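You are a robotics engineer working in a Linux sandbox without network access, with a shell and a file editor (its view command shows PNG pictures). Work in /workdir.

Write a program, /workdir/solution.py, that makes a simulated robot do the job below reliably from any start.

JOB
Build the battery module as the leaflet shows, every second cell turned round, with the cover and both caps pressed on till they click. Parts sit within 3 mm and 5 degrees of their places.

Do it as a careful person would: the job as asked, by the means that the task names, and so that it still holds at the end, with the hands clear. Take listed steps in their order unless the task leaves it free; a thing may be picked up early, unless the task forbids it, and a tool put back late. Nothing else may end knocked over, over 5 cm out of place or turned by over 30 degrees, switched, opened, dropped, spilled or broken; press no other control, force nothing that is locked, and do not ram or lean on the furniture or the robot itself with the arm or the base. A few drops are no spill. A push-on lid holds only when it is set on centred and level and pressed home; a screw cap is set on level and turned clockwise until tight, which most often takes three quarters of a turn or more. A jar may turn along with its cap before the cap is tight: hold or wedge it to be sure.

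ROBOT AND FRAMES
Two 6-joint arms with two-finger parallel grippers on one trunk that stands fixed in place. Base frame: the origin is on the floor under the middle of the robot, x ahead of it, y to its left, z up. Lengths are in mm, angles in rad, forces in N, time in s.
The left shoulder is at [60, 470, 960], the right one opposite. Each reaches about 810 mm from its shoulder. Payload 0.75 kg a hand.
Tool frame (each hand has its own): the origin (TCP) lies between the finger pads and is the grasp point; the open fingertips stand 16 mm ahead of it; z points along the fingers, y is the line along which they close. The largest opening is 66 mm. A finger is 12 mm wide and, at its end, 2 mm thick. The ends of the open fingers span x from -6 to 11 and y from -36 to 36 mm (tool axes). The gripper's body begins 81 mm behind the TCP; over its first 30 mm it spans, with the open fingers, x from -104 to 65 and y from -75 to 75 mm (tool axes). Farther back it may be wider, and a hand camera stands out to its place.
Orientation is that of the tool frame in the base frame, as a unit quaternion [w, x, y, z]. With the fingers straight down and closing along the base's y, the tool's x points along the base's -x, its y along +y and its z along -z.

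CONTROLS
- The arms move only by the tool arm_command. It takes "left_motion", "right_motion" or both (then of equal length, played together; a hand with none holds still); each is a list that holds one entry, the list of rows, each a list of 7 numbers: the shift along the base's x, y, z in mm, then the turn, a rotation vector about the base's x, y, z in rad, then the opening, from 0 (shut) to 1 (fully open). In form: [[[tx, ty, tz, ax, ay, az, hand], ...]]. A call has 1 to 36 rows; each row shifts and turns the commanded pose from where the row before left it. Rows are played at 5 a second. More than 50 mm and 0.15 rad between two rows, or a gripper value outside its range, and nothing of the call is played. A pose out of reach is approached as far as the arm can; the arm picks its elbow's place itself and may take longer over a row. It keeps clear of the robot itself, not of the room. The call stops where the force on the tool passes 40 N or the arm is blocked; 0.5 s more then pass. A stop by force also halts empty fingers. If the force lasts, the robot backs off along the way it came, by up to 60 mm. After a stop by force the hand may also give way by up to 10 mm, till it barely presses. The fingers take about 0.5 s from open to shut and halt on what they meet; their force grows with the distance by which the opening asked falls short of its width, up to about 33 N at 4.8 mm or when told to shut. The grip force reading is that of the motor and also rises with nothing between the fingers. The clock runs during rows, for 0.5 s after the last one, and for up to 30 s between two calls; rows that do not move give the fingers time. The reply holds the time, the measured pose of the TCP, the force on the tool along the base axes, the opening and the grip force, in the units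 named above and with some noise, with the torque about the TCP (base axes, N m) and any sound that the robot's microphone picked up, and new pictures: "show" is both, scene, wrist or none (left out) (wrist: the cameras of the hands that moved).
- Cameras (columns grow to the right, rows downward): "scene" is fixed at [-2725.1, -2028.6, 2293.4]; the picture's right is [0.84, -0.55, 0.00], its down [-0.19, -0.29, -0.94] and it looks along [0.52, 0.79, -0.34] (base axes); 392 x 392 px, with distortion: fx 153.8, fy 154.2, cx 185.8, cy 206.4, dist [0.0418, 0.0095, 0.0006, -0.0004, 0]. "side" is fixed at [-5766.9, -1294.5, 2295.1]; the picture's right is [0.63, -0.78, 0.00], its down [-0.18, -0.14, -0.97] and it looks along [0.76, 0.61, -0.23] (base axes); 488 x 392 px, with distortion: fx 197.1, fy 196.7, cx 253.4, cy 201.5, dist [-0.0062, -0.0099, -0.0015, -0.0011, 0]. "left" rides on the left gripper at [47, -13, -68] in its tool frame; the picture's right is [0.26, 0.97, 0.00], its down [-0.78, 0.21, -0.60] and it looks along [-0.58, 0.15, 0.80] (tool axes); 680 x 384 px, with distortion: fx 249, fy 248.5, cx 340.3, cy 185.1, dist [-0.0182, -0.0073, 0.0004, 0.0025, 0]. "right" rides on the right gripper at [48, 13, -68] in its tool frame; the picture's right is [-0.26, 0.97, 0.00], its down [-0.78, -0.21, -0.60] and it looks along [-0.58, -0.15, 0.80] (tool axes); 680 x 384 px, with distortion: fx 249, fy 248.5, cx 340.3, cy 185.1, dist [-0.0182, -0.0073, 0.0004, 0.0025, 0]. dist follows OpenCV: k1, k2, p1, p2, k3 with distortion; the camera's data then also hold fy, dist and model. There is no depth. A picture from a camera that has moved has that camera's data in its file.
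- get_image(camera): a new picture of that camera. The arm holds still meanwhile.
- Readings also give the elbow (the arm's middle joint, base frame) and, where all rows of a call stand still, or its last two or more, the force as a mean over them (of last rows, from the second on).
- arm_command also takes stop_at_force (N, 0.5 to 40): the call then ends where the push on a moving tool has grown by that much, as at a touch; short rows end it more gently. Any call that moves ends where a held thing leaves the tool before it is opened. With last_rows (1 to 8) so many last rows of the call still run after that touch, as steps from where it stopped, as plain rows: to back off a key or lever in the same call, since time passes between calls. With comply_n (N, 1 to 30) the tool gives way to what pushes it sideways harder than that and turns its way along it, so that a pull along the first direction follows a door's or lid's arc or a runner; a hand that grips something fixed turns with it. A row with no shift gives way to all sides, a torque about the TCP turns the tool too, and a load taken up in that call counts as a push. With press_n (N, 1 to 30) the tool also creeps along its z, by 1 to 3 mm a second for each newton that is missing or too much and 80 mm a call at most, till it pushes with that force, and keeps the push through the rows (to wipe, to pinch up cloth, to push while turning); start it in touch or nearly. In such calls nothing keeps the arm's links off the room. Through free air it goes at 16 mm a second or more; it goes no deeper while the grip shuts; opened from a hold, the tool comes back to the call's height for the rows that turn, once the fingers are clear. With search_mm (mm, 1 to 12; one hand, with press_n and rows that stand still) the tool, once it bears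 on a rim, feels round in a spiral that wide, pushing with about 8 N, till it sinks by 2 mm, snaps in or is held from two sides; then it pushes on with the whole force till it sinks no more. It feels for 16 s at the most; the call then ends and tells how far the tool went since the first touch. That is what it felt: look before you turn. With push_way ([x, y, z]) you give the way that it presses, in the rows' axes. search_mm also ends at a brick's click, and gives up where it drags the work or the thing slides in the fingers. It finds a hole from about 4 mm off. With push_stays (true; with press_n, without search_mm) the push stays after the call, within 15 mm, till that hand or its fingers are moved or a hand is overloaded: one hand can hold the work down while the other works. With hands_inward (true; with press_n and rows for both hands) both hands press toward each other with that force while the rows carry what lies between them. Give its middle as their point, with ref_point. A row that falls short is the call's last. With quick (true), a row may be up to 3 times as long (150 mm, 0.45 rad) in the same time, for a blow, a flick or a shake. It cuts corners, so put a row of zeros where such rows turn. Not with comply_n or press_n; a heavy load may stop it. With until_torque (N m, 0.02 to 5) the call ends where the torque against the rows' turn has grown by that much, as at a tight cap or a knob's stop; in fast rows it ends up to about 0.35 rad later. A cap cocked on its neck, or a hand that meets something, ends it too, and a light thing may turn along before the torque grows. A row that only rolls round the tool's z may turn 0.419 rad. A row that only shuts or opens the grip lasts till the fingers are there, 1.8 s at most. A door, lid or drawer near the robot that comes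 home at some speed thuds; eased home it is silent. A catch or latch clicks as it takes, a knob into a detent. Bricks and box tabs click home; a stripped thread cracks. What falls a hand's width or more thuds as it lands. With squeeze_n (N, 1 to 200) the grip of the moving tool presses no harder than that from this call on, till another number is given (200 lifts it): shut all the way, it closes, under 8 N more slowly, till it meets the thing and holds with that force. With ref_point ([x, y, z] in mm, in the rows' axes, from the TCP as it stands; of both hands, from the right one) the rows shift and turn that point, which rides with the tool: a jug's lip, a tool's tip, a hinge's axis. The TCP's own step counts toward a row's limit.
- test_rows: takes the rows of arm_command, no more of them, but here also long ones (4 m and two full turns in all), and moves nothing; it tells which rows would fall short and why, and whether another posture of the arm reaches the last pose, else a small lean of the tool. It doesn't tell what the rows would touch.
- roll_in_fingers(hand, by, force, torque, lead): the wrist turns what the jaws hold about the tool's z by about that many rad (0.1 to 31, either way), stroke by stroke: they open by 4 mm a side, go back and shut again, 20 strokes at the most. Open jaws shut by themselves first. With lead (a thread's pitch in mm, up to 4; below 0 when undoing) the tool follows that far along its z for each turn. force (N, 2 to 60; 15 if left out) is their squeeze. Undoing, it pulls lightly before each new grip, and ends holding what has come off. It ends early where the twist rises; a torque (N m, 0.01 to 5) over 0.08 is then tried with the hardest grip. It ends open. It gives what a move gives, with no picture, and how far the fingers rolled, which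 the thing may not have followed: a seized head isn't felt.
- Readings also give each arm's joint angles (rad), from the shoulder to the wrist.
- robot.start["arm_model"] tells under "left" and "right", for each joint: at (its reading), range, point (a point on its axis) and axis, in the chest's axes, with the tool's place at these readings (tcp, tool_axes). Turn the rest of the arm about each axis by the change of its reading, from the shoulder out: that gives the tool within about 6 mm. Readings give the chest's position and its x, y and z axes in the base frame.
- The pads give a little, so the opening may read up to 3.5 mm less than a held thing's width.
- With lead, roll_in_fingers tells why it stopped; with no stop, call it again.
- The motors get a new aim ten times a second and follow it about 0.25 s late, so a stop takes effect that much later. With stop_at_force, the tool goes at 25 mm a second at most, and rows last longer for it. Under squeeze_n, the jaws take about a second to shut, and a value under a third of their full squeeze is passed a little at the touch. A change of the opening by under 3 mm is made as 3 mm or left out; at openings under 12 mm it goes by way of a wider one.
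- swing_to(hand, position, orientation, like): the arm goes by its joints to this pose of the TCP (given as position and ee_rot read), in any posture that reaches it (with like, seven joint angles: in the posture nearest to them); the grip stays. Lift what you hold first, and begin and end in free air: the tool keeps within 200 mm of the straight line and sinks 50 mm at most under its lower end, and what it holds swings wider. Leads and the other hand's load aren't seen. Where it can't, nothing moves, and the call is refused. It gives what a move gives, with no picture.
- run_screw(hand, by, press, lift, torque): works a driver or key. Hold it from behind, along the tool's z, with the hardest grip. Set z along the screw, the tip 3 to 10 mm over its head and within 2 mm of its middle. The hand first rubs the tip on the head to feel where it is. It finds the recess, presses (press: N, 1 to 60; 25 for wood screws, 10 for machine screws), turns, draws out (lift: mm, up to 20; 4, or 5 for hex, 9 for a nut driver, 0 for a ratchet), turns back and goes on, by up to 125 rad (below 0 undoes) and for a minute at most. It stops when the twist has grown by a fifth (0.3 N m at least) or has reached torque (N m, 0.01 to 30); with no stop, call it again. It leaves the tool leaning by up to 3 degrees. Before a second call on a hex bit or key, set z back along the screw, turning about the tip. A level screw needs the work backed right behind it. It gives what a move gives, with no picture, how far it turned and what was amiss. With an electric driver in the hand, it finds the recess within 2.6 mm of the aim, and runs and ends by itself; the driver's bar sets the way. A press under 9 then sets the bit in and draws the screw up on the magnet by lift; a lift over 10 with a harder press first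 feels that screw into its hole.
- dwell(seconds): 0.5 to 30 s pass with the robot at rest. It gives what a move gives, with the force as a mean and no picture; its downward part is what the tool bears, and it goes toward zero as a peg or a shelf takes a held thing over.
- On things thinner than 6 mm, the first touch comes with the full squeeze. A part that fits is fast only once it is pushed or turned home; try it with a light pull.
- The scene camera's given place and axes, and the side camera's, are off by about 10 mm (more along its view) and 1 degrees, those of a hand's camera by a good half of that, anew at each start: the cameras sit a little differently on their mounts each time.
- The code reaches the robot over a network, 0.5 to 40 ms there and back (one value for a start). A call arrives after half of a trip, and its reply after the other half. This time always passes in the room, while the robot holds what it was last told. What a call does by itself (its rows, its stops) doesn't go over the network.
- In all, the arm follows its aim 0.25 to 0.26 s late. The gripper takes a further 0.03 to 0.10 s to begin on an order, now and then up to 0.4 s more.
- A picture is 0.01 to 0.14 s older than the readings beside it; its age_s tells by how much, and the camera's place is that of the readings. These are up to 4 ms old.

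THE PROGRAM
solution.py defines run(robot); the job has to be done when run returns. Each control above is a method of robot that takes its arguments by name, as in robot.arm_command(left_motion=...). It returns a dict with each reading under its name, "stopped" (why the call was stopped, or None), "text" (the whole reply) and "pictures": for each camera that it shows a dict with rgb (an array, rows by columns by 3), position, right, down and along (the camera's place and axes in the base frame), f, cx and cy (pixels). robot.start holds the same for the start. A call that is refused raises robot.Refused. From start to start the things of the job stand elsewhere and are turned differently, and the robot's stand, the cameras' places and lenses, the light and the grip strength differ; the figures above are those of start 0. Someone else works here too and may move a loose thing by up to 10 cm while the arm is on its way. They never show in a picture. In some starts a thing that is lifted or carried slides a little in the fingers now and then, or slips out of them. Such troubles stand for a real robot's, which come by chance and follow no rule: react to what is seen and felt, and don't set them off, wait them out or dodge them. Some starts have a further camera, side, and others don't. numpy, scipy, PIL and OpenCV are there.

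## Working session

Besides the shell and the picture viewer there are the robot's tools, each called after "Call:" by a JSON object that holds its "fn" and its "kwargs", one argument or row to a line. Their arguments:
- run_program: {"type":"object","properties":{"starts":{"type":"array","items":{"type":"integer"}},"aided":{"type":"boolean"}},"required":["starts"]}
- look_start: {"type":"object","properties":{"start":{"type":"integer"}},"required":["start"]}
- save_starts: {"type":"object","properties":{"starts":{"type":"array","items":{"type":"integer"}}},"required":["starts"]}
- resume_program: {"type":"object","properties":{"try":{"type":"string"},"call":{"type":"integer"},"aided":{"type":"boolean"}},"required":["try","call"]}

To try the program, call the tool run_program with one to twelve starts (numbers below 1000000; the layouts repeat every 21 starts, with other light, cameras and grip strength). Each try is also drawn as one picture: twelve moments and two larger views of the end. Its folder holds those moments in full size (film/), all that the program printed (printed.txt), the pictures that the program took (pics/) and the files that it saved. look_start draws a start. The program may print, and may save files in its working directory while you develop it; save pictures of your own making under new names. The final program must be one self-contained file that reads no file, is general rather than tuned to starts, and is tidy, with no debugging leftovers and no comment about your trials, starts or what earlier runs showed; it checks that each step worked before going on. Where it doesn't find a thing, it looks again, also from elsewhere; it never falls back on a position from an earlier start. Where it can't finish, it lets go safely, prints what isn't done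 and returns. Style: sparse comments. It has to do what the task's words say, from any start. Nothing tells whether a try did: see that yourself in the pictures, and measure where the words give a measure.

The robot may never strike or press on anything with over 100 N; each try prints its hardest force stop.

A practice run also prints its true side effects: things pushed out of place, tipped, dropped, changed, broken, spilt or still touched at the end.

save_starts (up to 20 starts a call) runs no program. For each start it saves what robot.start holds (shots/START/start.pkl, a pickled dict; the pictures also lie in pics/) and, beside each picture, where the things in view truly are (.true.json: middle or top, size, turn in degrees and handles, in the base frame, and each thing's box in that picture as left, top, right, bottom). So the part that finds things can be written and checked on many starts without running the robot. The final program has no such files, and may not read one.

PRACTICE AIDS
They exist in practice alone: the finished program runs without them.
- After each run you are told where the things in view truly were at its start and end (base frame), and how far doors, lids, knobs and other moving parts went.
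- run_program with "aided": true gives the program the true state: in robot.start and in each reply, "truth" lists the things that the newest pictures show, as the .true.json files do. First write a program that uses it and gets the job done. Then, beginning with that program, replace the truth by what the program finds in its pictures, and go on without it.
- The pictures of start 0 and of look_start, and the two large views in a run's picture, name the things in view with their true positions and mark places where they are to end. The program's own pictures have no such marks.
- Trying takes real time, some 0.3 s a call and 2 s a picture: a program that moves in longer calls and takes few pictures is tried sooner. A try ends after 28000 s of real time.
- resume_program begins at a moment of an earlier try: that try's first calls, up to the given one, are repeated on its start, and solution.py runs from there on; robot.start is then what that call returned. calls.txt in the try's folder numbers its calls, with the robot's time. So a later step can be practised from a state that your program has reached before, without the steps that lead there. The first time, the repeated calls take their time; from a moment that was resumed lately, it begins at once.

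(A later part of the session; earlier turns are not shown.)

```bash
cd /workdir; python3 -c "
import json,pickle
for s in range(20):
    d=json.load(open(f'shots/{s}/pics/000_scene.true.json'))
    st=pickle.load(open(f'shots/{s}/start.pkl','rb'))
    print('== start',s, st['left_position'],st['right_position'],st['chest position'], st['arm_model']['left']['point'][1])
    for t in sorted(d['things'],key=lambda t:t['name']):
        print('  ',t['name'],t['centre'],t['size'],t['yaw'],t['tilt'],t['foot_top_z'],{k:v for k,v in t.items() if k not in ('name','centre','size','yaw','tilt','foot_top_z','box')})
"
```

```text
== start 0 [324.9, 140.5, 1041.2] [304.2, -738.7, 1020.5] [-0.0, -0.2, 959.8] [60.0, 470.0, 0.0]
   black terminal cap [532.0, 250.0, 751.0] [24.0, 24.0, 22.0] 69.0 0 [740.0, 762.0] {}
   cell separator [592.0, -257.0, 792.0] [3.0, 89.0, 93.0] -115.0 0 [746.0, 839.0] {}
   cell separator [566.0, -311.0, 792.0] [3.0, 89.0, 93.0] -115.0 0 [746.0, 839.0] {}
   cell separator [540.0, -366.0, 792.0] [3.0, 89.0, 93.0] -115.0 0 [746.0, 839.0] {}
   module case [555.0, -100.0, 798.0] [144.0, 99.0, 100.0] -90.0 0 [748.0, 848.0] {}
   module cover [780.0, -486.0, 765.0] [152.0, 107.0, 51.0] 38.0 0 [740.0, 791.0] {}
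   push-on link [524.0, -452.0, 748.0] [52.0, 18.0, 16.0] 65.0 0 [740.0, 756.0] {}
   push-on link [305.0, -344.0, 748.0] [52.0, 18.0, 16.0] -25.0 0 [740.0, 756.0] {}
   red terminal cap [567.0, 347.0, 751.0] [24.0, 24.0, 22.0] -137.0 0 [740.0, 762.0] {}
   slim prismatic cell [449.0, -65.0, 795.0] [28.0, 90.0, 111.0] -32.0 0 [740.0, 851.0] {}
   slim prismatic cell [677.0, 109.0, 795.0] [28.0, 90.0, 111.0] -117.0 0 [740.0, 851.0] {}
   slim prismatic cell [436.0, 177.0, 795.0] [28.0, 90.0, 111.0] -96.0 0 [740.0, 851.0] {}
   slim prismatic cell [605.0, 213.0, 795.0] [28.0, 90.0, 111.0] -159.0 0 [740.0, 851.0] {}
== start 1 [274.7, 93.8, 1066.6] [355.7, -220.9, 1033.0] [0.1, -0.1, 960.0] [60.0, 470.0, 0.0]
   black terminal cap [644.0, 350.0, 751.0] [24.0, 24.0, 22.0] 110.0 0 [740.0, 762.0] {}
   cell separator [480.0, -228.0, 792.0] [3.0, 89.0, 93.0] -93.0 0 [746.0, 839.0] {}
   cell separator [477.0, -288.0, 792.0] [3.0, 89.0, 93.0] -93.0 0 [746.0, 839.0] {}
   cell separator [474.0, -348.0, 792.0] [3.0, 89.0, 93.0] -93.0 0 [746.0, 839.0] {}
   module case [555.0, -100.0, 798.0] [144.0, 99.0, 100.0] -90.0 0 [748.0, 848.0] {}
   module cover [698.0, -186.0, 765.0] [152.0, 107.0, 51.0] 82.0 0 [740.0, 791.0] {}
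   push-on link [727.0, -321.0, 748.0] [52.0, 18.0, 16.0] 35.0 0 [740.0, 756.0] {}
   push-on link [567.0, -427.0, 748.0] [52.0, 18.0, 16.0] 78.0 0 [740.0, 756.0] {}
   push-on link [632.0, -469.0, 748.0] [52.0, 18.0, 16.0] 59.0 0 [740.0, 756.0] {}
   red terminal cap [589.0, 379.0, 751.0] [24.0, 24.0, 22.0] 125.0 0 [740.0, 762.0] {}
   separator stand [477.0, -288.0, 755.0] [170.0, 70.0, 30.0] -93.0 0 [740.0, 770.0] {}
   slim prismatic cell [448.0, -62.0, 795.0] [28.0, 90.0, 111.0] 31.0 0 [740.0, 851.0] {}
   slim prismatic cell [513.0, 94.0, 795.0] [28.0, 90.0, 111.0] 57.0 0 [740.0, 851.0] {}
   slim prismatic cell [610.0, 181.0, 795.0] [28.0, 90.0, 111.0] 83.0 0 [740.0, 851.0] {}
   slim prismatic cell [394.0, 146.0, 795.0] [28.0, 90.0, 111.0] -175.0 0 [740.0, 851.0] {}
== start 2 [320.6, 151.2, 1052.7] [268.5, -110.0, 1075.3] [0.0, -0.1, 960.0] [60.0, 470.0, 0.0]
   black terminal cap [468.0, 482.0, 751.0] [24.0, 24.0, 22.0] -20.0 0 [740.0, 762.0] {}
   cell separator [399.0, -161.0, 792.0] [3.0, 89.0, 93.0] -77.0 0 [746.0, 839.0] {}
   cell separator [412.0, -219.0, 792.0] [3.0, 89.0, 93.0] -77.0 0 [746.0, 839.0] {}
   cell separator [425.0, -278.0, 792.0] [3.0, 89.0, 93.0] -77.0 0 [746.0, 839.0] {}
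   module case [455.0, 0.0, 798.0] [144.0, 99.0, 100.0] -90.0 0 [748.0, 848.0] {}
   module cover [580.0, -231.0, 765.0] [152.0, 107.0, 51.0] -55.0 0 [740.0, 791.0] {}
   push-on link [591.0, -476.0, 748.0] [52.0, 18.0, 16.0] 100.0 0 [740.0, 756.0] {}
   push-on link [314.0, -385.0, 748.0] [52.0, 18.0, 16.0] -85.0 0 [740.0, 756.0] {}
   push-on link [380.0, -383.0, 748.0] [52.0, 18.0, 16.0] -127.0 0 [740.0, 756.0] {}
   red terminal cap [676.0, 283.0, 751.0] [24.0, 24.0, 22.0] -38.0 0 [740.0, 762.0] {}
   separator stand [412.0, -219.0, 755.0] [170.0, 70.0, 30.0] -77.0 0 [740.0, 770.0] {}
   slim prismatic cell [291.0, -44.0, 795.0] [28.0, 90.0, 111.0] -170.0 0 [740.0, 851.0] {}
   slim prismatic cell [414.0, 171.0, 795.0] [28.0, 90.0, 111.0] 43.0 0 [740.0, 851.0] {}
   slim prismatic cell [615.0, 115.0, 795.0] [28.0, 90.0, 111.0] -75.0 0 [740.0, 851.0] {}
   slim prismatic cell [495.0, 346.0, 795.0] [28.0, 90.0, 111.0] 4.0 0 [740.0, 851.0] {}
== start 3 [345.0, 77.7, 985.7] [336.8, -247.7, 1093.7] [-0.0, 0.1, 960.0] [60.0, 470.0, 0.0]
   black terminal cap [524.0, 362.0, 751.0] [24.0, 24.0, 22.0] 180.0 0 [740.0, 762.0] {}
   cell separator [540.0, -314.0, 792.0] [3.0, 89.0, 93.0] -80.0 0 [746.0, 839.0] {}
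   cell separator [551.0, -373.0, 792.0] [3.0, 89.0, 93.0] -80.0 0 [746.0, 839.0] {}
   cell separator [561.0, -432.0, 792.0] [3.0, 89.0, 93.0] -80.0 0 [746.0, 839.0] {}
   module case [555.0, -100.0, 798.0] [144.0, 99.0, 100.0] -90.0 0 [748.0, 848.0] {}
   module cover [760.0, -400.0, 765.0] [152.0, 107.0, 51.0] -133.0 0 [740.0, 791.0] {}
   push-on link [518.0, -537.0, 748.0] [52.0, 18.0, 16.0] -90.0 0 [740.0, 756.0] {}
   push-on link [386.0, -331.0, 748.0] [52.0, 18.0, 16.0] 18.0 0 [740.0, 756.0] {}
   push-on link [433.0, -460.0, 748.0] [52.0, 18.0, 16.0] 56.0 0 [740.0, 756.0] {}
   red terminal cap [560.0, 423.0, 751.0] [24.0, 24.0, 22.0] 134.0 0 [740.0, 762.0] {}
   separator stand [551.0, -373.0, 755.0] [170.0, 70.0, 30.0] -80.0 0 [740.0, 770.0] {}
   slim prismatic cell [704.0, -183.0, 795.0] [28.0, 90.0, 111.0] 41.0 0 [740.0, 851.0] {}
   slim prismatic cell [595.0, 159.0, 795.0] [28.0, 90.0, 111.0] -161.0 0 [740.0, 851.0] {}
   slim prismatic cell [491.0, 113.0, 795.0] [28.0, 90.0, 111.0] -170.0 0 [740.0, 851.0] {}
   slim prismatic cell [435.0, 243.0, 795.0] [28.0, 90.0, 111.0] 31.0 0 [740.0, 851.0] {}
== start 4 [340.0, 98.4, 985.8] [309.9, -171.4, 1059.7] [0.1, 0.0, 960.1] [60.0, 470.0, 0.0]
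   black terminal cap [416.0, 285.0, 751.0] [24.0, 24.0, 22.0] 76.0 0 [740.0, 762.0] {}
   cell separator [448.0, -280.0, 792.0] [3.0, 89.0, 93.0] -83.0 0 [746.0, 839.0] {}
   cell separator [455.0, -339.0, 792.0] [3.0, 89.0, 93.0] -83.0 0 [746.0, 839.0] {}
   cell separator [463.0, -399.0, 792.0] [3.0, 89.0, 93.0] -83.0 0 [746.0, 839.0] {}
   module case [505.0, -100.0, 798.0] [144.0, 99.0, 100.0] -90.0 0 [748.0, 848.0] {}
   module cover [644.0, -346.0, 765.0] [152.0, 107.0, 51.0] 101.0 0 [740.0, 791.0] {}
   push-on link [742.0, -471.0, 748.0] [52.0, 18.0, 16.0] 155.0 0 [740.0, 756.0] {}
   push-on link [411.0, -167.0, 748.0] [52.0, 18.0, 16.0] 173.0 0 [740.0, 756.0] {}
   push-on link [664.0, -485.0, 748.0] [52.0, 18.0, 16.0] -168.0 0 [740.0, 756.0] {}
   red terminal cap [470.0, 380.0, 751.0] [24.0, 24.0, 22.0] 176.0 0 [740.0, 762.0] {}
   separator stand [455.0, -339.0, 755.0] [170.0, 70.0, 30.0] -83.0 0 [740.0, 770.0] {}
   slim prismatic cell [349.0, -73.0, 795.0] [28.0, 90.0, 111.0] 22.0 0 [740.0, 851.0] {}
   slim prismatic cell [560.0, 134.0, 795.0] [28.0, 90.0, 111.0] -2.0 0 [740.0, 851.0] {}
   slim prismatic cell [362.0, 105.0, 795.0] [28.0, 90.0, 111.0] 27.0 0 [740.0, 851.0] {}
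   slim prismatic cell [480.0, 248.0, 795.0] [28.0, 90.0, 111.0] -3.0 0 [740.0, 851.0] {}
== start 5 [340.0, 98.9, 986.8] [316.5, -159.9, 1102.1] [0.0, -0.2, 960.1] [60.0, 470.0, 0.0]
   black terminal cap [558.0, 156.0, 751.0] [24.0, 24.0, 22.0] -37.0 0 [740.0, 762.0] {}
   cell separator [516.0, -249.0, 792.0] [3.0, 89.0, 93.0] -84.0 0 [746.0, 839.0] {}
   cell separator [523.0, -309.0, 792.0] [3.0, 89.0, 93.0] -84.0 0 [746.0, 839.0] {}
   cell separator [529.0, -369.0, 792.0] [3.0, 89.0, 93.0] -84.0 0 [746.0, 839.0] {}
   module case [555.0, -100.0, 798.0] [144.0, 99.0, 100.0] -90.0 0 [748.0, 848.0] {}
   module cover [728.0, -311.0, 765.0] [152.0, 107.0, 51.0] -77.0 0 [740.0, 791.0] {}
   push-on link [415.0, -242.0, 748.0] [52.0, 18.0, 16.0] -114.0 0 [740.0, 756.0] {}
   push-on link [432.0, -389.0, 748.0] [52.0, 18.0, 16.0] 78.0 0 [740.0, 756.0] {}
   push-on link [579.0, -453.0, 748.0] [52.0, 18.0, 16.0] -118.0 0 [740.0, 756.0] {}
   separator stand [523.0, -309.0, 755.0] [170.0, 70.0, 30.0] -84.0 0 [740.0, 770.0] {}
   slim prismatic cell [415.0, -47.0, 795.0] [28.0, 90.0, 111.0] -22.0 0 [740.0, 851.0] {}
   slim prismatic cell [497.0, 90.0, 795.0] [28.0, 90.0, 111.0] -19.0 0 [740.0, 851.0] {}
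   slim prismatic cell [395.0, 143.0, 795.0] [28.0, 90.0, 111.0] -73.0 0 [740.0, 851.0] {}
   slim prismatic cell [454.0, 264.0, 795.0] [28.0, 90.0, 111.0] -76.0 0 [740.0, 851.0] {}
== start 6 [269.4, 108.5, 1079.9] [338.9, -101.1, 987.1] [-0.1, 0.2, 960.0] [60.0, 470.0, 0.0]
   black terminal cap [567.0, 310.0, 751.0] [24.0, 24.0, 22.0] 166.0 0 [740.0, 762.0] {}
   cell separator [481.0, -250.0, 792.0] [3.0, 89.0, 93.0] -85.0 0 [746.0, 839.0] {}
   cell separator [486.0, -310.0, 792.0] [3.0, 89.0, 93.0] -85.0 0 [746.0, 839.0] {}
   cell separator [490.0, -370.0, 792.0] [3.0, 89.0, 93.0] -85.0 0 [746.0, 839.0] {}
   module case [505.0, -50.0, 798.0] [144.0, 99.0, 100.0] -90.0 0 [748.0, 848.0] {}
   module cover [653.0, -334.0, 765.0] [152.0, 107.0, 51.0] 73.0 0 [740.0, 791.0] {}
   push-on link [405.0, -199.0, 748.0] [52.0, 18.0, 16.0] 81.0 0 [740.0, 756.0] {}
   push-on link [619.0, -137.0, 748.0] [52.0, 18.0, 16.0] 29.0 0 [740.0, 756.0] {}
   push-on link [286.0, -272.0, 748.0] [52.0, 18.0, 16.0] 138.0 0 [740.0, 756.0] {}
   red terminal cap [535.0, 388.0, 751.0] [24.0, 24.0, 22.0] -124.0 0 [740.0, 762.0] {}
   separator stand [486.0, -310.0, 755.0] [170.0, 70.0, 30.0] -85.0 0 [740.0, 770.0] {}
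   slim prismatic cell [379.0, 80.0, 795.0] [28.0, 90.0, 111.0] -81.0 0 [740.0, 851.0] {}
   slim prismatic cell [630.0, 183.0, 795.0] [28.0, 90.0, 111.0] -167.0 0 [740.0, 851.0] {}
   slim prismatic cell [455.0, 164.0, 795.0] [28.0, 90.0, 111.0] -94.0 0 [740.0, 851.0] {}
   slim prismatic cell [429.0, 288.0, 795.0] [28.0, 90.0, 111.0] 143.0 0 [740.0, 851.0] {}
== start 7 [351.7, 37.1, 984.3] [395.6, -350.5, 1028.5] [0.0, -0.1, 960.0] [60.0, 470.0, 0.0]
   black terminal cap [389.0, 268.0, 751.0] [24.0, 24.0, 22.0] -88.0 0 [740.0, 762.0] {}
   cell separator [431.0, -389.0, 792.0] [3.0, 89.0, 93.0] -111.0 0 [746.0, 839.0] {}
   cell separator [409.0, -445.0, 792.0] [3.0, 89.0, 93.0] -111.0 0 [746.0, 839.0] {}
   cell separator [388.0, -501.0, 792.0] [3.0, 89.0, 93.0] -111.0 0 [746.0, 839.0] {}
   module case [455.0, -200.0, 798.0] [144.0, 99.0, 100.0] -90.0 0 [748.0, 848.0] {}
   module cover [582.0, -525.0, 765.0] [152.0, 107.0, 51.0] -50.0 0 [740.0, 791.0] {}
   push-on link [272.0, -323.0, 748.0] [52.0, 18.0, 16.0] 166.0 0 [740.0, 756.0] {}
   push-on link [302.0, -240.0, 748.0] [52.0, 18.0, 16.0] -130.0 0 [740.0, 756.0] {}
   push-on link [557.0, -314.0, 748.0] [52.0, 18.0, 16.0] -24.0 0 [740.0, 756.0] {}
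   separator stand [409.0, -445.0, 755.0] [170.0, 70.0, 30.0] -111.0 0 [740.0, 770.0] {}
   slim prismatic cell [607.0, -170.0, 795.0] [28.0, 90.0, 111.0] 125.0 0 [740.0, 851.0] {}
   slim prismatic cell [475.0, -2.0, 795.0] [28.0, 90.0, 111.0] -68.0 0 [740.0, 851.0] {}
   slim prismatic cell [532.0, 97.0, 795.0] [28.0, 90.0, 111.0] -163.0 0 [740.0, 851.0] {}
   slim prismatic cell [358.0, 110.0, 795.0] [28.0, 90.0, 111.0] -114.0 0 [740.0, 851.0] {}
== start 8 [320.5, 152.5, 1067.6] [304.3, -180.5, 1078.3] [0.0, 0.0, 959.9] [60.0, 470.0, 0.0]
   black terminal cap [440.0, 466.0, 751.0] [24.0, 24.0, 22.0] 141.0 0 [740.0, 762.0] {}
   cell separator [570.0, -245.0, 792.0] [3.0, 89.0, 93.0] -96.0 0 [746.0, 839.0] {}
   cell separator [564.0, -305.0, 792.0] [3.0, 89.0, 93.0] -96.0 0 [746.0, 839.0] {}
   cell separator [557.0, -365.0, 792.0] [3.0, 89.0, 93.0] -96.0 0 [746.0, 839.0] {}
   module case [505.0, -50.0, 798.0] [144.0, 99.0, 100.0] -90.0 0 [748.0, 848.0] {}
   module cover [709.0, -492.0, 765.0] [152.0, 107.0, 51.0] 171.0 0 [740.0, 791.0] {}
   push-on link [322.0, -140.0, 748.0] [52.0, 18.0, 16.0] -84.0 0 [740.0, 756.0] {}
   push-on link [534.0, -512.0, 748.0] [52.0, 18.0, 16.0] -28.0 0 [740.0, 756.0] {}
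   push-on link [378.0, -391.0, 748.0] [52.0, 18.0, 16.0] -12.0 0 [740.0, 756.0] {}
   red terminal cap [401.0, 245.0, 751.0] [24.0, 24.0, 22.0] 134.0 0 [740.0, 762.0] {}
   separator stand [564.0, -305.0, 755.0] [170.0, 70.0, 30.0] -96.0 0 [740.0, 770.0] {}
   slim prismatic cell [412.0, -11.0, 795.0] [28.0, 90.0, 111.0] -15.0 0 [740.0, 851.0] {}
   slim prismatic cell [575.0, 108.0, 795.0] [28.0, 90.0, 111.0] 70.0 0 [740.0, 851.0] {}
   slim prismatic cell [629.0, 236.0, 795.0] [28.0, 90.0, 111.0] -98.0 0 [740.0, 851.0] {}
   slim prismatic cell [627.0, 345.0, 795.0] [28.0, 90.0, 111.0] -74.0 0 [740.0, 851.0] {}
== start 9 [285.1, 57.4, 1074.5] [289.8, -752.8, 1059.6] [0.2, 0.2, 959.9] [60.0, 470.0, 0.0]
   black terminal cap [634.0, 218.0, 751.0] [24.0, 24.0, 22.0] -141.0 0 [740.0, 762.0] {}
   cell separator [509.0, -339.0, 792.0] [3.0, 89.0, 93.0] -66.0 0 [746.0, 839.0] {}
   cell separator [534.0, -394.0, 792.0] [3.0, 89.0, 93.0] -66.0 0 [746.0, 839.0] {}
   cell separator [559.0, -448.0, 792.0] [3.0, 89.0, 93.0] -66.0 0 [746.0, 839.0] {}
   module cover [601.0, -647.0, 765.0] [152.0, 107.0, 51.0] 105.0 0 [740.0, 791.0] {}
   push-on link [686.0, -457.0, 748.0] [52.0, 18.0, 16.0] -176.0 0 [740.0, 756.0] {}
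   push-on link [749.0, -333.0, 748.0] [52.0, 18.0, 16.0] -86.0 0 [740.0, 756.0] {}
   red terminal cap [476.0, 381.0, 751.0] [24.0, 24.0, 22.0] -167.0 0 [740.0, 762.0] {}
   slim prismatic cell [387.0, -185.0, 795.0] [28.0, 90.0, 111.0] -148.0 0 [740.0, 851.0] {}
   slim prismatic cell [660.0, 72.0, 795.0] [28.0, 90.0, 111.0] -156.0 0 [740.0, 851.0] {}
   slim prismatic cell [412.0, 145.0, 795.0] [28.0, 90.0, 111.0] -114.0 0 [740.0, 851.0] {}
   slim prismatic cell [541.0, 115.0, 795.0] [28.0, 90.0, 111.0] -76.0 0 [740.0, 851.0] {}
== start 10 [277.3, 86.4, 1071.6] [331.5, -124.3, 986.1] [-0.0, -0.0, 960.0] [60.0, 470.0, 0.0]
   cell separator [533.0, -227.0, 792.0] [3.0, 89.0, 93.0] -99.0 0 [746.0, 839.0] {}
   cell separator [524.0, -287.0, 792.0] [3.0, 89.0, 93.0] -99.0 0 [746.0, 839.0] {}
   cell separator [514.0, -346.0, 792.0] [3.0, 89.0, 93.0] -99.0 0 [746.0, 839.0] {}
   module case [605.0, -50.0, 798.0] [144.0, 99.0, 100.0] -90.0 0 [748.0, 848.0] {}
   module cover [754.0, -366.0, 765.0] [152.0, 107.0, 51.0] 158.0 0 [740.0, 791.0] {}
   push-on link [502.0, -35.0, 748.0] [52.0, 18.0, 16.0] 71.0 0 [740.0, 756.0] {}
   push-on link [655.0, -172.0, 748.0] [52.0, 18.0, 16.0] -142.0 0 [740.0, 756.0] {}
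   push-on link [545.0, -443.0, 748.0] [52.0, 18.0, 16.0] 177.0 0 [740.0, 756.0] {}
   separator stand [524.0, -287.0, 755.0] [170.0, 70.0, 30.0] -99.0 0 [740.0, 770.0] {}
   slim prismatic cell [501.0, 123.0, 795.0] [28.0, 90.0, 111.0] -8.0 0 [740.0, 851.0] {}
   slim prismatic cell [621.0, 133.0, 795.0] [28.0, 90.0, 111.0] -9.0 0 [740.0, 851.0] {}
   slim prismatic cell [625.0, 215.0, 795.0] [28.0, 90.0, 111.0] -91.0 0 [740.0, 851.0] {}
   slim prismatic cell [465.0, 273.0, 795.0] [28.0, 90.0, 111.0] 53.0 0 [740.0, 851.0] {}
== start 11 [336.6, 110.2, 1039.1] [340.1, -243.0, 1087.8] [0.1, -0.1, 960.0] [60.0, 470.0, 0.0]
   black terminal cap [647.0, 375.0, 751.0] [24.0, 24.0, 22.0] 82.0 0 [740.0, 762.0] {}
   cell separator [503.0, -372.0, 792.0] [3.0, 89.0, 93.0] -57.0 0 [746.0, 839.0] {}
   cell separator [536.0, -422.0, 792.0] [3.0, 89.0, 93.0] -57.0 0 [746.0, 839.0] {}
   cell separator [568.0, -473.0, 792.0] [3.0, 89.0, 93.0] -57.0 0 [746.0, 839.0] {}
   module case [555.0, -150.0, 798.0] [144.0, 99.0, 100.0] -90.0 0 [748.0, 848.0] {}
   module cover [754.0, -384.0, 765.0] [152.0, 107.0, 51.0] -95.0 0 [740.0, 791.0] {}
   push-on link [427.0, -234.0, 748.0] [52.0, 18.0, 16.0] -54.0 0 [740.0, 756.0] {}
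   push-on link [665.0, -476.0, 748.0] [52.0, 18.0, 16.0] 97.0 0 [740.0, 756.0] {}
   push-on link [321.0, -322.0, 748.0] [52.0, 18.0, 16.0] -71.0 0 [740.0, 756.0] {}
   red terminal cap [611.0, 314.0, 751.0] [24.0, 24.0, 22.0] -46.0 0 [740.0, 762.0] {}
   separator stand [536.0, -422.0, 755.0] [170.0, 70.0, 30.0] -57.0 0 [740.0, 770.0] {}
   slim prismatic cell [670.0, -125.0, 795.0] [28.0, 90.0, 111.0] -44.0 0 [740.0, 851.0] {}
   slim prismatic cell [558.0, 8.0, 795.0] [28.0, 90.0, 111.0] 10.0 0 [740.0, 851.0] {}
   slim prismatic cell [378.0, 0.0, 795.0] [28.0, 90.0, 111.0] -117.0 0 [740.0, 851.0] {}
   slim prismatic cell [435.0, 233.0, 795.0] [28.0, 90.0, 111.0] -170.0 0 [740.0, 851.0] {}
== start 12 [344.2, 82.0, 985.9] [324.0, -143.3, 1014.5] [-0.1, 0.1, 960.0] [60.0, 470.0, 0.0]
   black terminal cap [663.0, 305.0, 751.0] [24.0, 24.0, 22.0] 122.0 0 [740.0, 762.0] {}
   cell separator [400.0, -205.0, 792.0] [3.0, 89.0, 93.0] -61.0 0 [746.0, 839.0] {}
   cell separator [430.0, -258.0, 792.0] [3.0, 89.0, 93.0] -61.0 0 [746.0, 839.0] {}
   cell separator [459.0, -310.0, 792.0] [3.0, 89.0, 93.0] -61.0 0 [746.0, 839.0] {}
   module case [505.0, -50.0, 798.0] [144.0, 99.0, 100.0] -90.0 0 [748.0, 848.0] {}
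   module cover [636.0, -379.0, 765.0] [152.0, 107.0, 51.0] -69.0 0 [740.0, 791.0] {}
   push-on link [607.0, -240.0, 748.0] [52.0, 18.0, 16.0] -2.0 0 [740.0, 756.0] {}
   push-on link [378.0, -423.0, 748.0] [52.0, 18.0, 16.0] 84.0 0 [740.0, 756.0] {}
   push-on link [512.0, -397.0, 748.0] [52.0, 18.0, 16.0] 126.0 0 [740.0, 756.0] {}
   red terminal cap [469.0, 303.0, 751.0] [24.0, 24.0, 22.0] -21.0 0 [740.0, 762.0] {}
   separator stand [430.0, -258.0, 755.0] [170.0, 70.0, 30.0] -61.0 0 [740.0, 770.0] {}
   slim prismatic cell [637.0, -82.0, 795.0] [28.0, 90.0, 111.0] 180.0 0 [740.0, 851.0] {}
   slim prismatic cell [438.0, 99.0, 795.0] [28.0, 90.0, 111.0] -20.0 0 [740.0, 851.0] {}
   slim prismatic cell [583.0, 201.0, 795.0] [28.0, 90.0, 111.0] 165.0 0 [740.0, 851.0] {}
   slim prismatic cell [493.0, 233.0, 795.0] [28.0, 90.0, 111.0] -64.0 0 [740.0, 851.0] {}
== start 13 [330.2, 127.4, 1018.7] [306.2, -177.4, 1090.7] [-0.1, 0.1, 959.9] [60.0, 470.0, 0.0]
   black terminal cap [478.0, 417.0, 751.0] [24.0, 24.0, 22.0] 101.0 0 [740.0, 762.0] {}
   cell separator [406.0, -252.0, 792.0] [3.0, 89.0, 93.0] -67.0 0 [746.0, 839.0] {}
   cell separator [430.0, -307.0, 792.0] [3.0, 89.0, 93.0] -67.0 0 [746.0, 839.0] {}
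   cell separator [453.0, -363.0, 792.0] [3.0, 89.0, 93.0] -67.0 0 [746.0, 839.0] {}
   module case [455.0, -100.0, 798.0] [144.0, 99.0, 100.0] -90.0 0 [748.0, 848.0] {}
   module cover [565.0, -318.0, 765.0] [152.0, 107.0, 51.0] -90.0 0 [740.0, 791.0] {}
   push-on link [598.0, -441.0, 748.0] [52.0, 18.0, 16.0] 126.0 0 [740.0, 756.0] {}
   push-on link [604.0, -115.0, 748.0] [52.0, 18.0, 16.0] -77.0 0 [740.0, 756.0] {}
   push-on link [294.0, -313.0, 748.0] [52.0, 18.0, 16.0] 56.0 0 [740.0, 756.0] {}
   red terminal cap [378.0, 210.0, 751.0] [24.0, 24.0, 22.0] 134.0 0 [740.0, 762.0] {}
   separator stand [430.0, -307.0, 755.0] [170.0, 70.0, 30.0] -67.0 0 [740.0, 770.0] {}
   slim prismatic cell [360.0, -91.0, 795.0] [28.0, 90.0, 111.0] -3.0 0 [740.0, 851.0] {}
   slim prismatic cell [533.0, 84.0, 795.0] [28.0, 90.0, 111.0] 106.0 0 [740.0, 851.0] {}
   slim prismatic cell [496.0, 229.0, 795.0] [28.0, 90.0, 111.0] 2.0 0 [740.0, 851.0] {}
   slim prismatic cell [541.0, 390.0, 795.0] [28.0, 90.0, 111.0] -174.0 0 [740.0, 851.0] {}
== start 14 [351.6, 40.3, 984.8] [320.4, -344.8, 1046.7] [-0.1, 0.1, 959.9] [60.0, 470.0, 0.0]
   black terminal cap [527.0, 280.0, 751.0] [24.0, 24.0, 22.0] 159.0 0 [740.0, 762.0] {}
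   cell separator [563.0, -433.0, 792.0] [3.0, 89.0, 93.0] -110.0 0 [746.0, 839.0] {}
   cell separator [542.0, -489.0, 792.0] [3.0, 89.0, 93.0] -110.0 0 [746.0, 839.0] {}
   module case [505.0, -250.0, 798.0] [144.0, 99.0, 100.0] -90.0 0 [748.0, 848.0] {}
   module cover [313.0, -664.0, 765.0] [152.0, 107.0, 51.0] -169.0 0 [740.0, 791.0] {}
   push-on link [295.0, -413.0, 748.0] [52.0, 18.0, 16.0] -38.0 0 [740.0, 756.0] {}
   push-on link [670.0, -511.0, 748.0] [52.0, 18.0, 16.0] 56.0 0 [740.0, 756.0] {}
   separator stand [542.0, -489.0, 755.0] [170.0, 70.0, 30.0] -110.0 0 [740.0, 770.0] {}
   slim prismatic cell [385.0, -376.0, 795.0] [28.0, 90.0, 111.0] 180.0 0 [740.0, 851.0] {}
   slim prismatic cell [494.0, -77.0, 795.0] [28.0, 90.0, 111.0] -61.0 0 [740.0, 851.0] {}
   slim prismatic cell [614.0, -24.0, 795.0] [28.0, 90.0, 111.0] 128.0 0 [740.0, 851.0] {}
   slim prismatic cell [326.0, 152.0, 795.0] [28.0, 90.0, 111.0] -27.0 0 [740.0, 851.0] {}
== start 15 [334.3, 116.6, 986.6] [338.4, -105.1, 1035.2] [0.0, -0.1, 959.8] [60.0, 470.0, 0.0]
   black terminal cap [580.0, 271.0, 751.0] [24.0, 24.0, 22.0] 7.0 0 [740.0, 762.0] {}
   cell separator [429.0, -204.0, 792.0] [3.0, 89.0, 93.0] -98.0 0 [746.0, 839.0] {}
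   cell separator [421.0, -263.0, 792.0] [3.0, 89.0, 93.0] -98.0 0 [746.0, 839.0] {}
   cell separator [413.0, -323.0, 792.0] [3.0, 89.0, 93.0] -98.0 0 [746.0, 839.0] {}
   module case [455.0, -50.0, 798.0] [144.0, 99.0, 100.0] -90.0 0 [748.0, 848.0] {}
   module cover [554.0, -331.0, 765.0] [152.0, 107.0, 51.0] -76.0 0 [740.0, 791.0] {}
   push-on link [234.0, -189.0, 748.0] [52.0, 18.0, 16.0] -57.0 0 [740.0, 756.0] {}
   push-on link [331.0, -160.0, 748.0] [52.0, 18.0, 16.0] 81.0 0 [740.0, 756.0] {}
   push-on link [623.0, -462.0, 748.0] [52.0, 18.0, 16.0] -178.0 0 [740.0, 756.0] {}
   red terminal cap [521.0, 457.0, 751.0] [24.0, 24.0, 22.0] -86.0 0 [740.0, 762.0] {}
   separator stand [421.0, -263.0, 755.0] [170.0, 70.0, 30.0] -98.0 0 [740.0, 770.0] {}
   slim prismatic cell [328.0, -27.0, 795.0] [28.0, 90.0, 111.0] -104.0 0 [740.0, 851.0] {}
   slim prismatic cell [596.0, 172.0, 795.0] [28.0, 90.0, 111.0] -166.0 0 [740.0, 851.0] {}
   slim prismatic cell [350.0, 152.0, 795.0] [28.0, 90.0, 111.0] 177.0 0 [740.0, 851.0] {}
   slim prismatic cell [653.0, 388.0, 795.0] [28.0, 90.0, 111.0] -140.0 0 [740.0, 851.0] {}
== start 16 [315.0, 163.0, 1040.7] [324.4, -142.9, 1037.5] [-0.0, -0.2, 960.0] [60.0, 470.0, 0.0]
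   black terminal cap [528.0, 288.0, 751.0] [24.0, 24.0, 22.0] -136.0 0 [740.0, 762.0] {}
   cell separator [612.0, -187.0, 792.0] [3.0, 89.0, 93.0] -119.0 0 [746.0, 839.0] {}
   cell separator [582.0, -239.0, 792.0] [3.0, 89.0, 93.0] -119.0 0 [746.0, 839.0] {}
   cell separator [553.0, -291.0, 792.0] [3.0, 89.0, 93.0] -119.0 0 [746.0, 839.0] {}
   module case [555.0, 0.0, 798.0] [144.0, 99.0, 100.0] -90.0 0 [748.0, 848.0] {}
   module cover [774.0, -341.0, 765.0] [152.0, 107.0, 51.0] 160.0 0 [740.0, 791.0] {}
   push-on link [414.0, -311.0, 748.0] [52.0, 18.0, 16.0] -135.0 0 [740.0, 756.0] {}
   push-on link [504.0, -425.0, 748.0] [52.0, 18.0, 16.0] -82.0 0 [740.0, 756.0] {}
   push-on link [553.0, -403.0, 748.0] [52.0, 18.0, 16.0] 86.0 0 [740.0, 756.0] {}
   separator stand [582.0, -239.0, 755.0] [170.0, 70.0, 30.0] -119.0 0 [740.0, 770.0] {}
   slim prismatic cell [440.0, -217.0, 795.0] [28.0, 90.0, 111.0] 42.0 0 [740.0, 851.0] {}
   slim prismatic cell [689.0, 106.0, 795.0] [28.0, 90.0, 111.0] -46.0 0 [740.0, 851.0] {}
   slim prismatic cell [460.0, 203.0, 795.0] [28.0, 90.0, 111.0] 5.0 0 [740.0, 851.0] {}
   slim prismatic cell [510.0, 412.0, 795.0] [28.0, 90.0, 111.0] -65.0 0 [740.0, 851.0] {}
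== start 17 [373.4, 188.2, 987.0] [268.9, -108.0, 1075.2] [0.0, 0.0, 960.0] [60.0, 470.0, 0.0]
   black terminal cap [642.0, 486.0, 751.0] [24.0, 24.0, 22.0] 79.0 0 [740.0, 762.0] {}
   cell separator [527.0, -189.0, 792.0] [3.0, 89.0, 93.0] -62.0 0 [746.0, 839.0] {}
   cell separator [555.0, -242.0, 792.0] [3.0, 89.0, 93.0] -62.0 0 [746.0, 839.0] {}
   cell separator [583.0, -296.0, 792.0] [3.0, 89.0, 93.0] -62.0 0 [746.0, 839.0] {}
   module case [505.0, 0.0, 798.0] [144.0, 99.0, 100.0] -90.0 0 [748.0, 848.0] {}
   module cover [590.0, -454.0, 765.0] [152.0, 107.0, 51.0] 87.0 0 [740.0, 791.0] {}
   push-on link [351.0, -421.0, 748.0] [52.0, 18.0, 16.0] 111.0 0 [740.0, 756.0] {}
   push-on link [701.0, -364.0, 748.0] [52.0, 18.0, 16.0] -58.0 0 [740.0, 756.0] {}
   push-on link [327.0, -233.0, 748.0] [52.0, 18.0, 16.0] -80.0 0 [740.0, 756.0] {}
   red terminal cap [599.0, 335.0, 751.0] [24.0, 24.0, 22.0] -75.0 0 [740.0, 762.0] {}
   slim prismatic cell [362.0, -89.0, 795.0] [28.0, 90.0, 111.0] -100.0 0 [740.0, 851.0] {}
   slim prismatic cell [612.0, 125.0, 795.0] [28.0, 90.0, 111.0] -84.0 0 [740.0, 851.0] {}
   slim prismatic cell [572.0, 267.0, 795.0] [28.0, 90.0, 111.0] -110.0 0 [740.0, 851.0] {}
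   slim prismatic cell [489.0, 329.0, 795.0] [28.0, 90.0, 111.0] -96.0 0 [740.0, 851.0] {}
== start 18 [336.1, 249.9, 1101.0] [342.6, -87.3, 985.8] [-0.1, 0.1, 960.0] [60.0, 470.0, 0.0]
   black terminal cap [434.0, 531.0, 751.0] [24.0, 24.0, 22.0] 168.0 0 [740.0, 762.0] {}
   cell separator [487.0, -156.0, 792.0] [3.0, 89.0, 93.0] -83.0 0 [746.0, 839.0] {}
   cell separator [494.0, -215.0, 792.0] [3.0, 89.0, 93.0] -83.0 0 [746.0, 839.0] {}
   cell separator [502.0, -275.0, 792.0] [3.0, 89.0, 93.0] -83.0 0 [746.0, 839.0] {}
   module case [555.0, 0.0, 798.0] [144.0, 99.0, 100.0] -90.0 0 [748.0, 848.0] {}
   module cover [655.0, -313.0, 765.0] [152.0, 107.0, 51.0] 94.0 0 [740.0, 791.0] {}
   push-on link [398.0, -298.0, 748.0] [52.0, 18.0, 16.0] 176.0 0 [740.0, 756.0] {}
   push-on link [609.0, -144.0, 748.0] [52.0, 18.0, 16.0] 149.0 0 [740.0, 756.0] {}
   push-on link [349.0, -382.0, 748.0] [52.0, 18.0, 16.0] 152.0 0 [740.0, 756.0] {}
   red terminal cap [555.0, 472.0, 751.0] [24.0, 24.0, 22.0] -72.0 0 [740.0, 762.0] {}
   separator stand [494.0, -215.0, 755.0] [170.0, 70.0, 30.0] -83.0 0 [740.0, 770.0] {}
   slim prismatic cell [618.0, 193.0, 795.0] [28.0, 90.0, 111.0] 120.0 0 [740.0, 851.0] {}
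   slim prismatic cell [449.0, 180.0, 795.0] [28.0, 90.0, 111.0] -137.0 0 [740.0, 851.0] {}
   slim prismatic cell [720.0, 323.0, 795.0] [28.0, 90.0, 111.0] -29.0 0 [740.0, 851.0] {}
   slim prismatic cell [509.0, 360.0, 795.0] [28.0, 90.0, 111.0] -11.0 0 [740.0, 851.0] {}
== start 19 [275.4, 90.5, 1058.5] [329.4, -129.9, 1029.1] [0.0, -0.0, 960.1] [60.0, 470.0, 0.0]
   black terminal cap [688.0, 250.0, 751.0] [24.0, 24.0, 22.0] 153.0 0 [740.0, 762.0] {}
   cell separator [555.0, -242.0, 792.0] [3.0, 89.0, 93.0] -72.0 0 [746.0, 839.0] {}
   cell separator [574.0, -299.0, 792.0] [3.0, 89.0, 93.0] -72.0 0 [746.0, 839.0] {}
   cell separator [593.0, -356.0, 792.0] [3.0, 89.0, 93.0] -72.0 0 [746.0, 839.0] {}
   module case [555.0, -100.0, 798.0] [144.0, 99.0, 100.0] -90.0 0 [748.0, 848.0] {}
   module cover [352.0, -178.0, 765.0] [152.0, 107.0, 51.0] -175.0 0 [740.0, 791.0] {}
   push-on link [688.0, -277.0, 748.0] [52.0, 18.0, 16.0] -131.0 0 [740.0, 756.0] {}
   push-on link [430.0, -344.0, 748.0] [52.0, 18.0, 16.0] -82.0 0 [740.0, 756.0] {}
   push-on link [679.0, -456.0, 748.0] [52.0, 18.0, 16.0] -98.0 0 [740.0, 756.0] {}
   red terminal cap [543.0, 397.0, 751.0] [24.0, 24.0, 22.0] -50.0 0 [740.0, 762.0] {}
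   separator stand [574.0, -299.0, 755.0] [170.0, 70.0, 30.0] -72.0 0 [740.0, 770.0] {}
   slim prismatic cell [361.0, -75.0, 795.0] [28.0, 90.0, 111.0] -92.0 0 [740.0, 851.0] {}
   slim prismatic cell [449.0, 76.0, 795.0] [28.0, 90.0, 111.0] 7.0 0 [740.0, 851.0] {}
   slim prismatic cell [546.0, 105.0, 795.0] [28.0, 90.0, 111.0] -116.0 0 [740.0, 851.0] {}
   slim prismatic cell [475.0, 374.0, 795.0] [28.0, 90.0, 111.0] 168.0 0 [740.0, 851.0] {}
```

```bash
cd /workdir; python3 -c "
from PIL import Image
import numpy as np
rows=[]
for s in [1,2,3,4]:
    rows.append(np.hstack([np.array(Image.open(f'shots/{s}/pics/000_{c}.png').convert('RGB')) for c in ['right','left']]))
Image.fromarray(np.vstack(rows)).save('/tmp/m.png')
"
```

```text
(no output)
```

View /tmp/m.png

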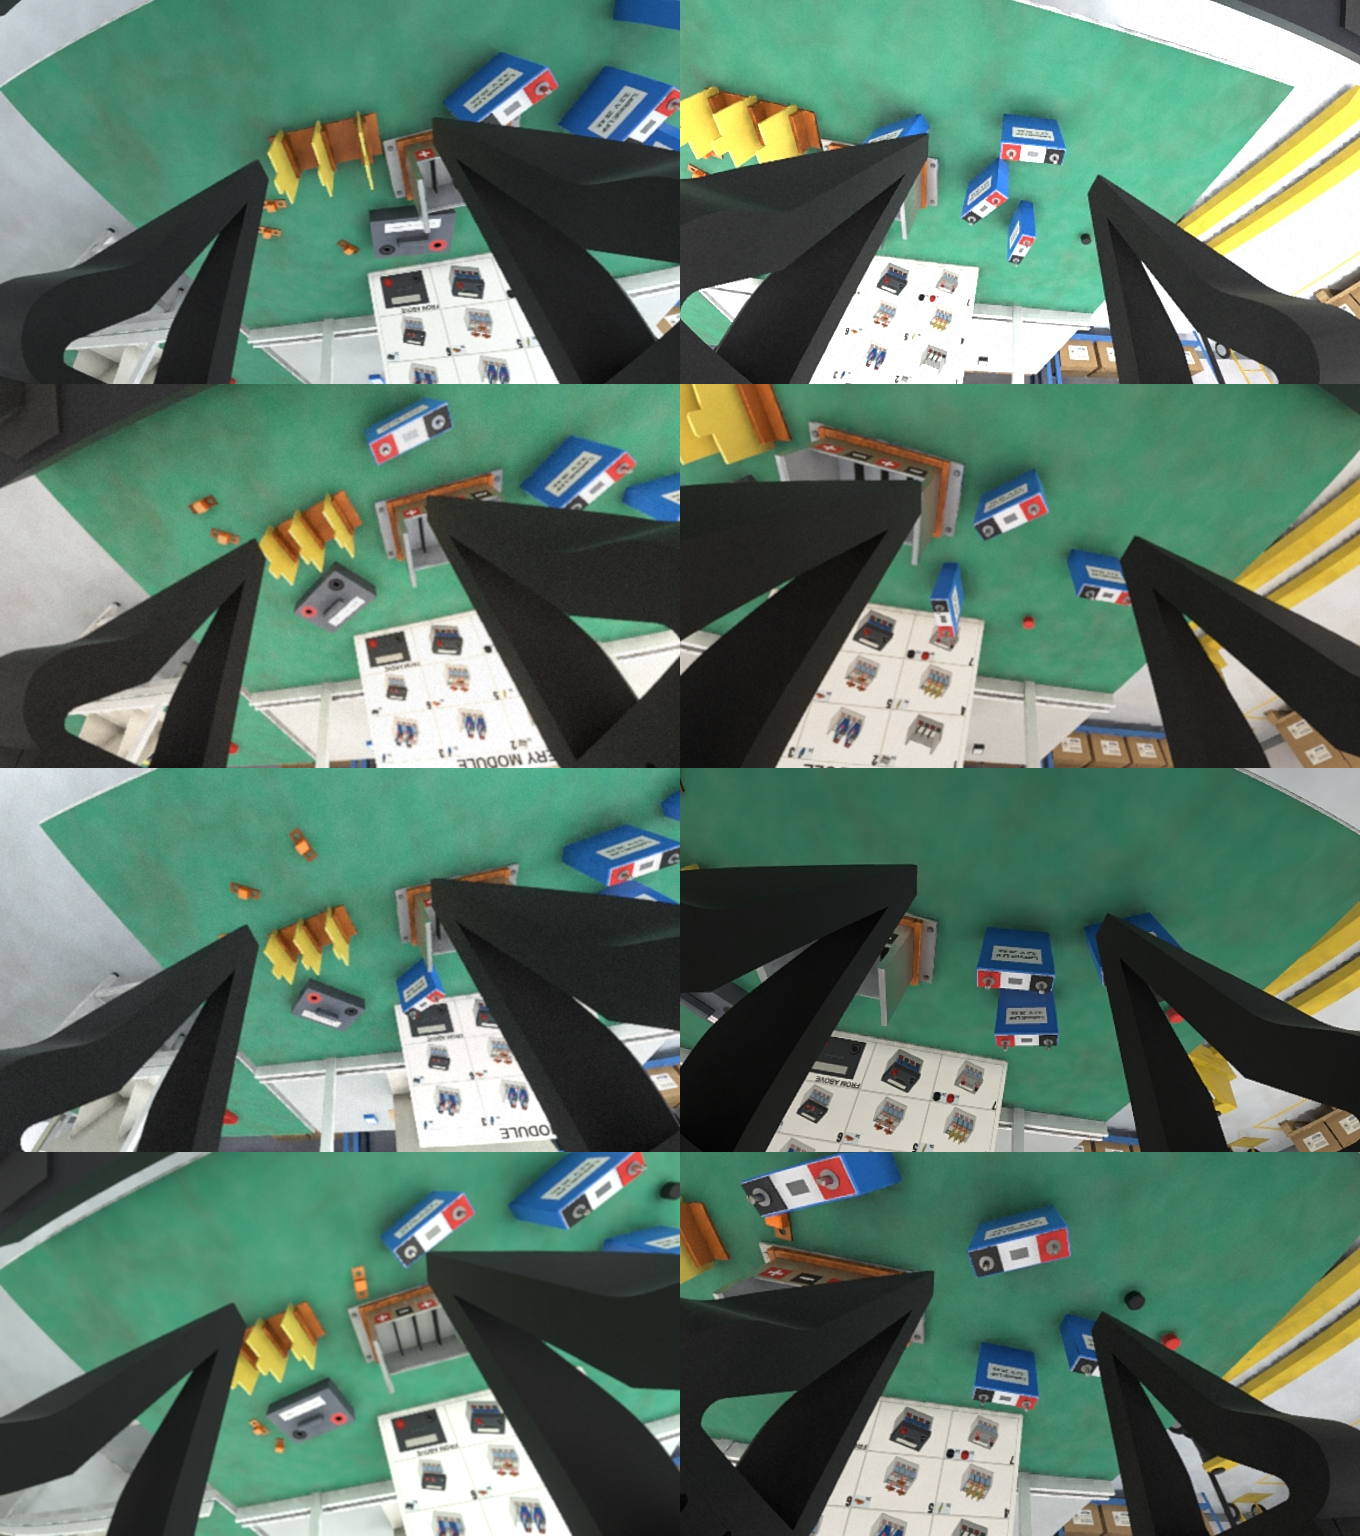

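```bash
mkdir -p /workdir/dev; cd /workdir; cat > solution.py <<'EOF'
import numpy as np, pickle, os, sys
from scipy.spatial.transform import Rotation as Rot

def q2R(q): return Rot.from_quat([q[1],q[2],q[3],q[0]]).as_matrix()
def R2q(R):
    q=Rot.from_matrix(R).as_quat(); return [q[3],q[0],q[1],q[2]]
DOWN=np.diag([-1.,1.,-1.])
def toolR(az,tilt,roll=0):
    return Rot.from_euler('z',az,degrees=True).as_matrix()@Rot.from_euler('y',-tilt,degrees=True).as_matrix()@DOWN@Rot.from_euler('z',roll,degrees=True).as_matrix()
def run(robot):
    print(os.getcwd(), os.listdir('.'), sys.version)
    print([a for a in dir(robot) if not a.startswith('_')])
    st=robot.start
    print(st.get('truth'))
    cmd={h:(np.array(st[h+'_position']),q2R(st[h+'_ee_rot'])) for h in ('left','right')}
    log=[]
    def go(h,p,R,g=1.0,show='wrist'):
        p0,R0=cmd[h]; p=np.array(p,float)
        rv=Rot.from_matrix(R@R0.T).as_rotvec()
        n=int(max(1,np.ceil(np.linalg.norm(p-p0)/30),np.ceil(np.linalg.norm(rv)/0.12)))
        rows=[list((p-p0)/n)+list(rv/n)+[g] for i in range(n)]+[[0]*6+[g]]*2
        r=robot.arm_command(**{h+'_motion':[[[float(x) for x in row] for row in rows]]},show=show)
        cmd[h]=(p,R)
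        print('GO',h,p,'->',r[h+'_position'],np.degrees(Rot.from_matrix(q2R(r[h+'_ee_rot'])@R.T).as_rotvec()).round(2),r['stopped'])
        log.append(r)
        return r
    r=go('right',[400,-200,1050],toolR(30,30))
    print(r['text']); print(r.keys())
    go('right',[520,-130,1050],toolR(10,50))
    go('right',[620,-130,1020],toolR(0,55))
    go('right',[680,-130,980],toolR(0,55))
    go('right',[680,-130,900+50],toolR(0,45))
    go('right',[560,-130,1000],toolR(10,20))
    go('right',[480,-130,960],toolR(10,0))
    go('right',[480,-130,920],toolR(10,-10))
    go('right',[420,-130,920],toolR(10,10))
    go('right',[420,-290,920],toolR(0,0))
    go('right',[560,-400,900],toolR(0,0))
    go('right',[560,-420,820],toolR(0,0))
    go('right',[560,-420,950],toolR(0,0))
    go('right',[640,-220,900],toolR(10,15))
    go('right',[400,-400,1000],toolR(10,15))
    go('left',[380,140,920],toolR(0,0))
    go('left',[560,360,900],toolR(0,0))
    go('left',[560,360,820],toolR(0,0))
    pickle.dump(log,open('log.pkl','wb'))
EOF
```

```text
(no output)
```

Call:
{"fn": "run_program", "kwargs": {
  "starts": [1],
  "aided": true
}}

```text
start 1: the program ran to its end; ended at 36 s after 18 calls; force stops 0; side effects: none; picture: runs/002_start1/film.png
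truly, at the start (base frame, mm): slim prismatic cell middle [448.0, -62.0, 795.0], turned 31.0 degrees; slim prismatic cell middle [513.0, 94.0, 795.0], turned 57.0 degrees; slim prismatic cell middle [610.0, 181.0, 795.0], turned 83.0 degrees; slim prismatic cell middle [394.0, 146.0, 795.0], turned -175.0 degrees; cell separator middle [480.0, -228.0, 792.0], turned -93.0 degrees; push-on link middle [727.0, -321.0, 748.0], turned 35.0 degrees; cell separator middle [477.0, -288.0, 792.0], turned -93.0 degrees; push-on link middle [567.0, -427.0, 748.0], turned 78.0 degrees; cell separator middle [474.0, -348.0, 792.0], turned -93.0 degrees; push-on link middle [632.0, -469.0, 748.0], turned 59.0 degrees; module cover middle [698.0, -186.0, 765.0], turned 82.0 degrees; black terminal cap middle [644.0, 350.0, 751.0], turned 110.0 degrees; red terminal cap middle [589.0, 379.0, 751.0], turned 125.0 degrees; separator stand middle [477.0, -288.0, 755.0], turned -93.0 degrees; module case middle [555.0, -100.0, 798.0], turned -90.0 degrees
truly, at the end (base frame, mm): slim prismatic cell middle [448.0, -62.0, 795.0], turned 31.0 degrees; slim prismatic cell middle [513.0, 94.0, 795.0], turned 57.0 degrees; slim prismatic cell middle [610.0, 181.0, 795.0], turned 83.0 degrees; slim prismatic cell middle [394.0, 146.0, 795.0], turned -175.0 degrees; cell separator middle [480.0, -228.0, 792.0], turned -93.0 degrees; push-on link middle [727.0, -321.0, 748.0], turned 35.0 degrees; cell separator middle [477.0, -288.0, 792.0], turned -93.0 degrees; push-on link middle [567.0, -427.0, 748.0], turned 78.0 degrees; cell separator middle [474.0, -348.0, 792.0], turned -93.0 degrees; push-on link middle [632.0, -469.0, 748.0], turned 59.0 degrees; module cover middle [698.0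, -186.0, 765.0], turned 82.0 degrees; black terminal cap middle [644.0, 350.0, 751.0], turned 110.0 degrees; red terminal cap middle [589.0, 379.0, 751.0], turned 125.0 degrees; separator stand middle [477.0, -288.0, 755.0], turned -93.0 degrees; module case middle [555.0, -100.0, 798.0], turned -90.0 degrees
.03]
left_width: 66.0
left_grasp_force: 0.1
left_joint angles: [1.051, 0.271, 0.0, 1.189, 0.002, 1.696, 1.049]
left_elbow: [128.0, 350.9, 1233.0]
right_position: [400.9, -197.5, 1041.9]
right_ee_rot: [0.24, -0.253, 0.935, 0.067]
right_wrist_force: [9.4, 9.5, 2.3]
right_mean force: [10.01, 10.23, 2.86]
right_torque: [-0.21, 0.24, -0.07]
right_width: 66.0
right_grasp_force: 0.0
right_joint angles: [0.714, -0.049, 0.0, 1.772, -0.105, 0.927, 0.227]
right_elbow: [94.0, -440.8, 1263.0]
right joints allow a turn about the tool's z of: [2.793, -3.142]
chest position: [0.1, -0.1, 960.0]
chest axes: [[1.0, 0.0, 0.0], [0.0, 1.0, 0.0], [0.0, 0.0, 1.0]]
head pan, tilt: [-0.082, 0.672]
dict_keys(['stopped', 'text', 'clock', 'left_position', 'left_ee_rot', 'left_wrist_force', 'left_mean force', 'left_torque', 'left_width', 'left_grasp_force', 'left_joint angles', 'left_elbow', 'right_position', 'right_ee_rot', 'right_wrist_force', 'right_mean force', 'right_torque', 'right_width', 'right_grasp_force', 'right_joint angles', 'right_elbow', "right joints allow a turn about the tool's z of", 'chest position', 'chest axes', 'head pan, tilt', 'truth', 'pictures'])
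GO right [ 520. -130. 1050.] -> [519.2, -132.2, 1048.4] [-0.05  0.36  0.63] None
GO right [ 620. -130. 1020.] -> [618.3, -127.3, 1017.1] [ 0.09 -0.03  0.82] None
GO right [ 680. -130.  980.] -> [677.9, -128.0, 975.9] [ 0.14 -0.03  0.72] None
GO right [ 680. -130.  950.] -> [678.3, -128.4, 945.7] [ 0.25 -0.03  0.6 ] None
GO right [ 560. -130. 1000.] -> [562.3, -131.7, 970.7] [-1.2   1.88 -0.16] None
GO right [ 480. -130.  960.] -> [482.4, -132.6, 940.1] [-0.93  1.41 -0.02] None
GO right [ 480. -130.  920.] -> [478.6, -130.6, 920.4] [ 0.21 -0.31  0.  ] None
GO right [ 420. -130.  920.] -> [417.7, -132.2, 905.1] [-0.99  1.39 -0.05] None
GO right [ 420. -290.  920.] -> [418.1, -288.6, 910.8] [-0.34  0.8   0.  ] None
GO right [ 560. -400.  900.] -> [557.4, -400.0, 901.9] [ 0.46 -0.23  0.  ] None
GO right [ 560. -420.  820.] -> [557.5, -418.3, 827.1] [ 0.46 -0.57  0.11] None
GO right [ 560. -420.  950.] -> [556.8, -419.7, 929.5] [0.34 2.18 0.11] None
GO right [ 640. -220.  900.] -> [639.5, -220.7, 897.5] [0.36 0.15 0.35] None
GO right [ 400. -400. 1000.] -> [401.2, -399.9, 998.3] [0.31 0.72 0.35] None
GO left [380. 140. 920.] -> [377.1, 142.0, 925.6] [-0.46 -0.34 -0.11] None
GO left [560. 360. 900.] -> [555.8, 361.0, 899.8] [-0.57  0.23  0.  ] None
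GO left [560. 360. 820.] -> [556.2, 361.9, 824.6] [-0.69 -0.23  0.  ] None
```

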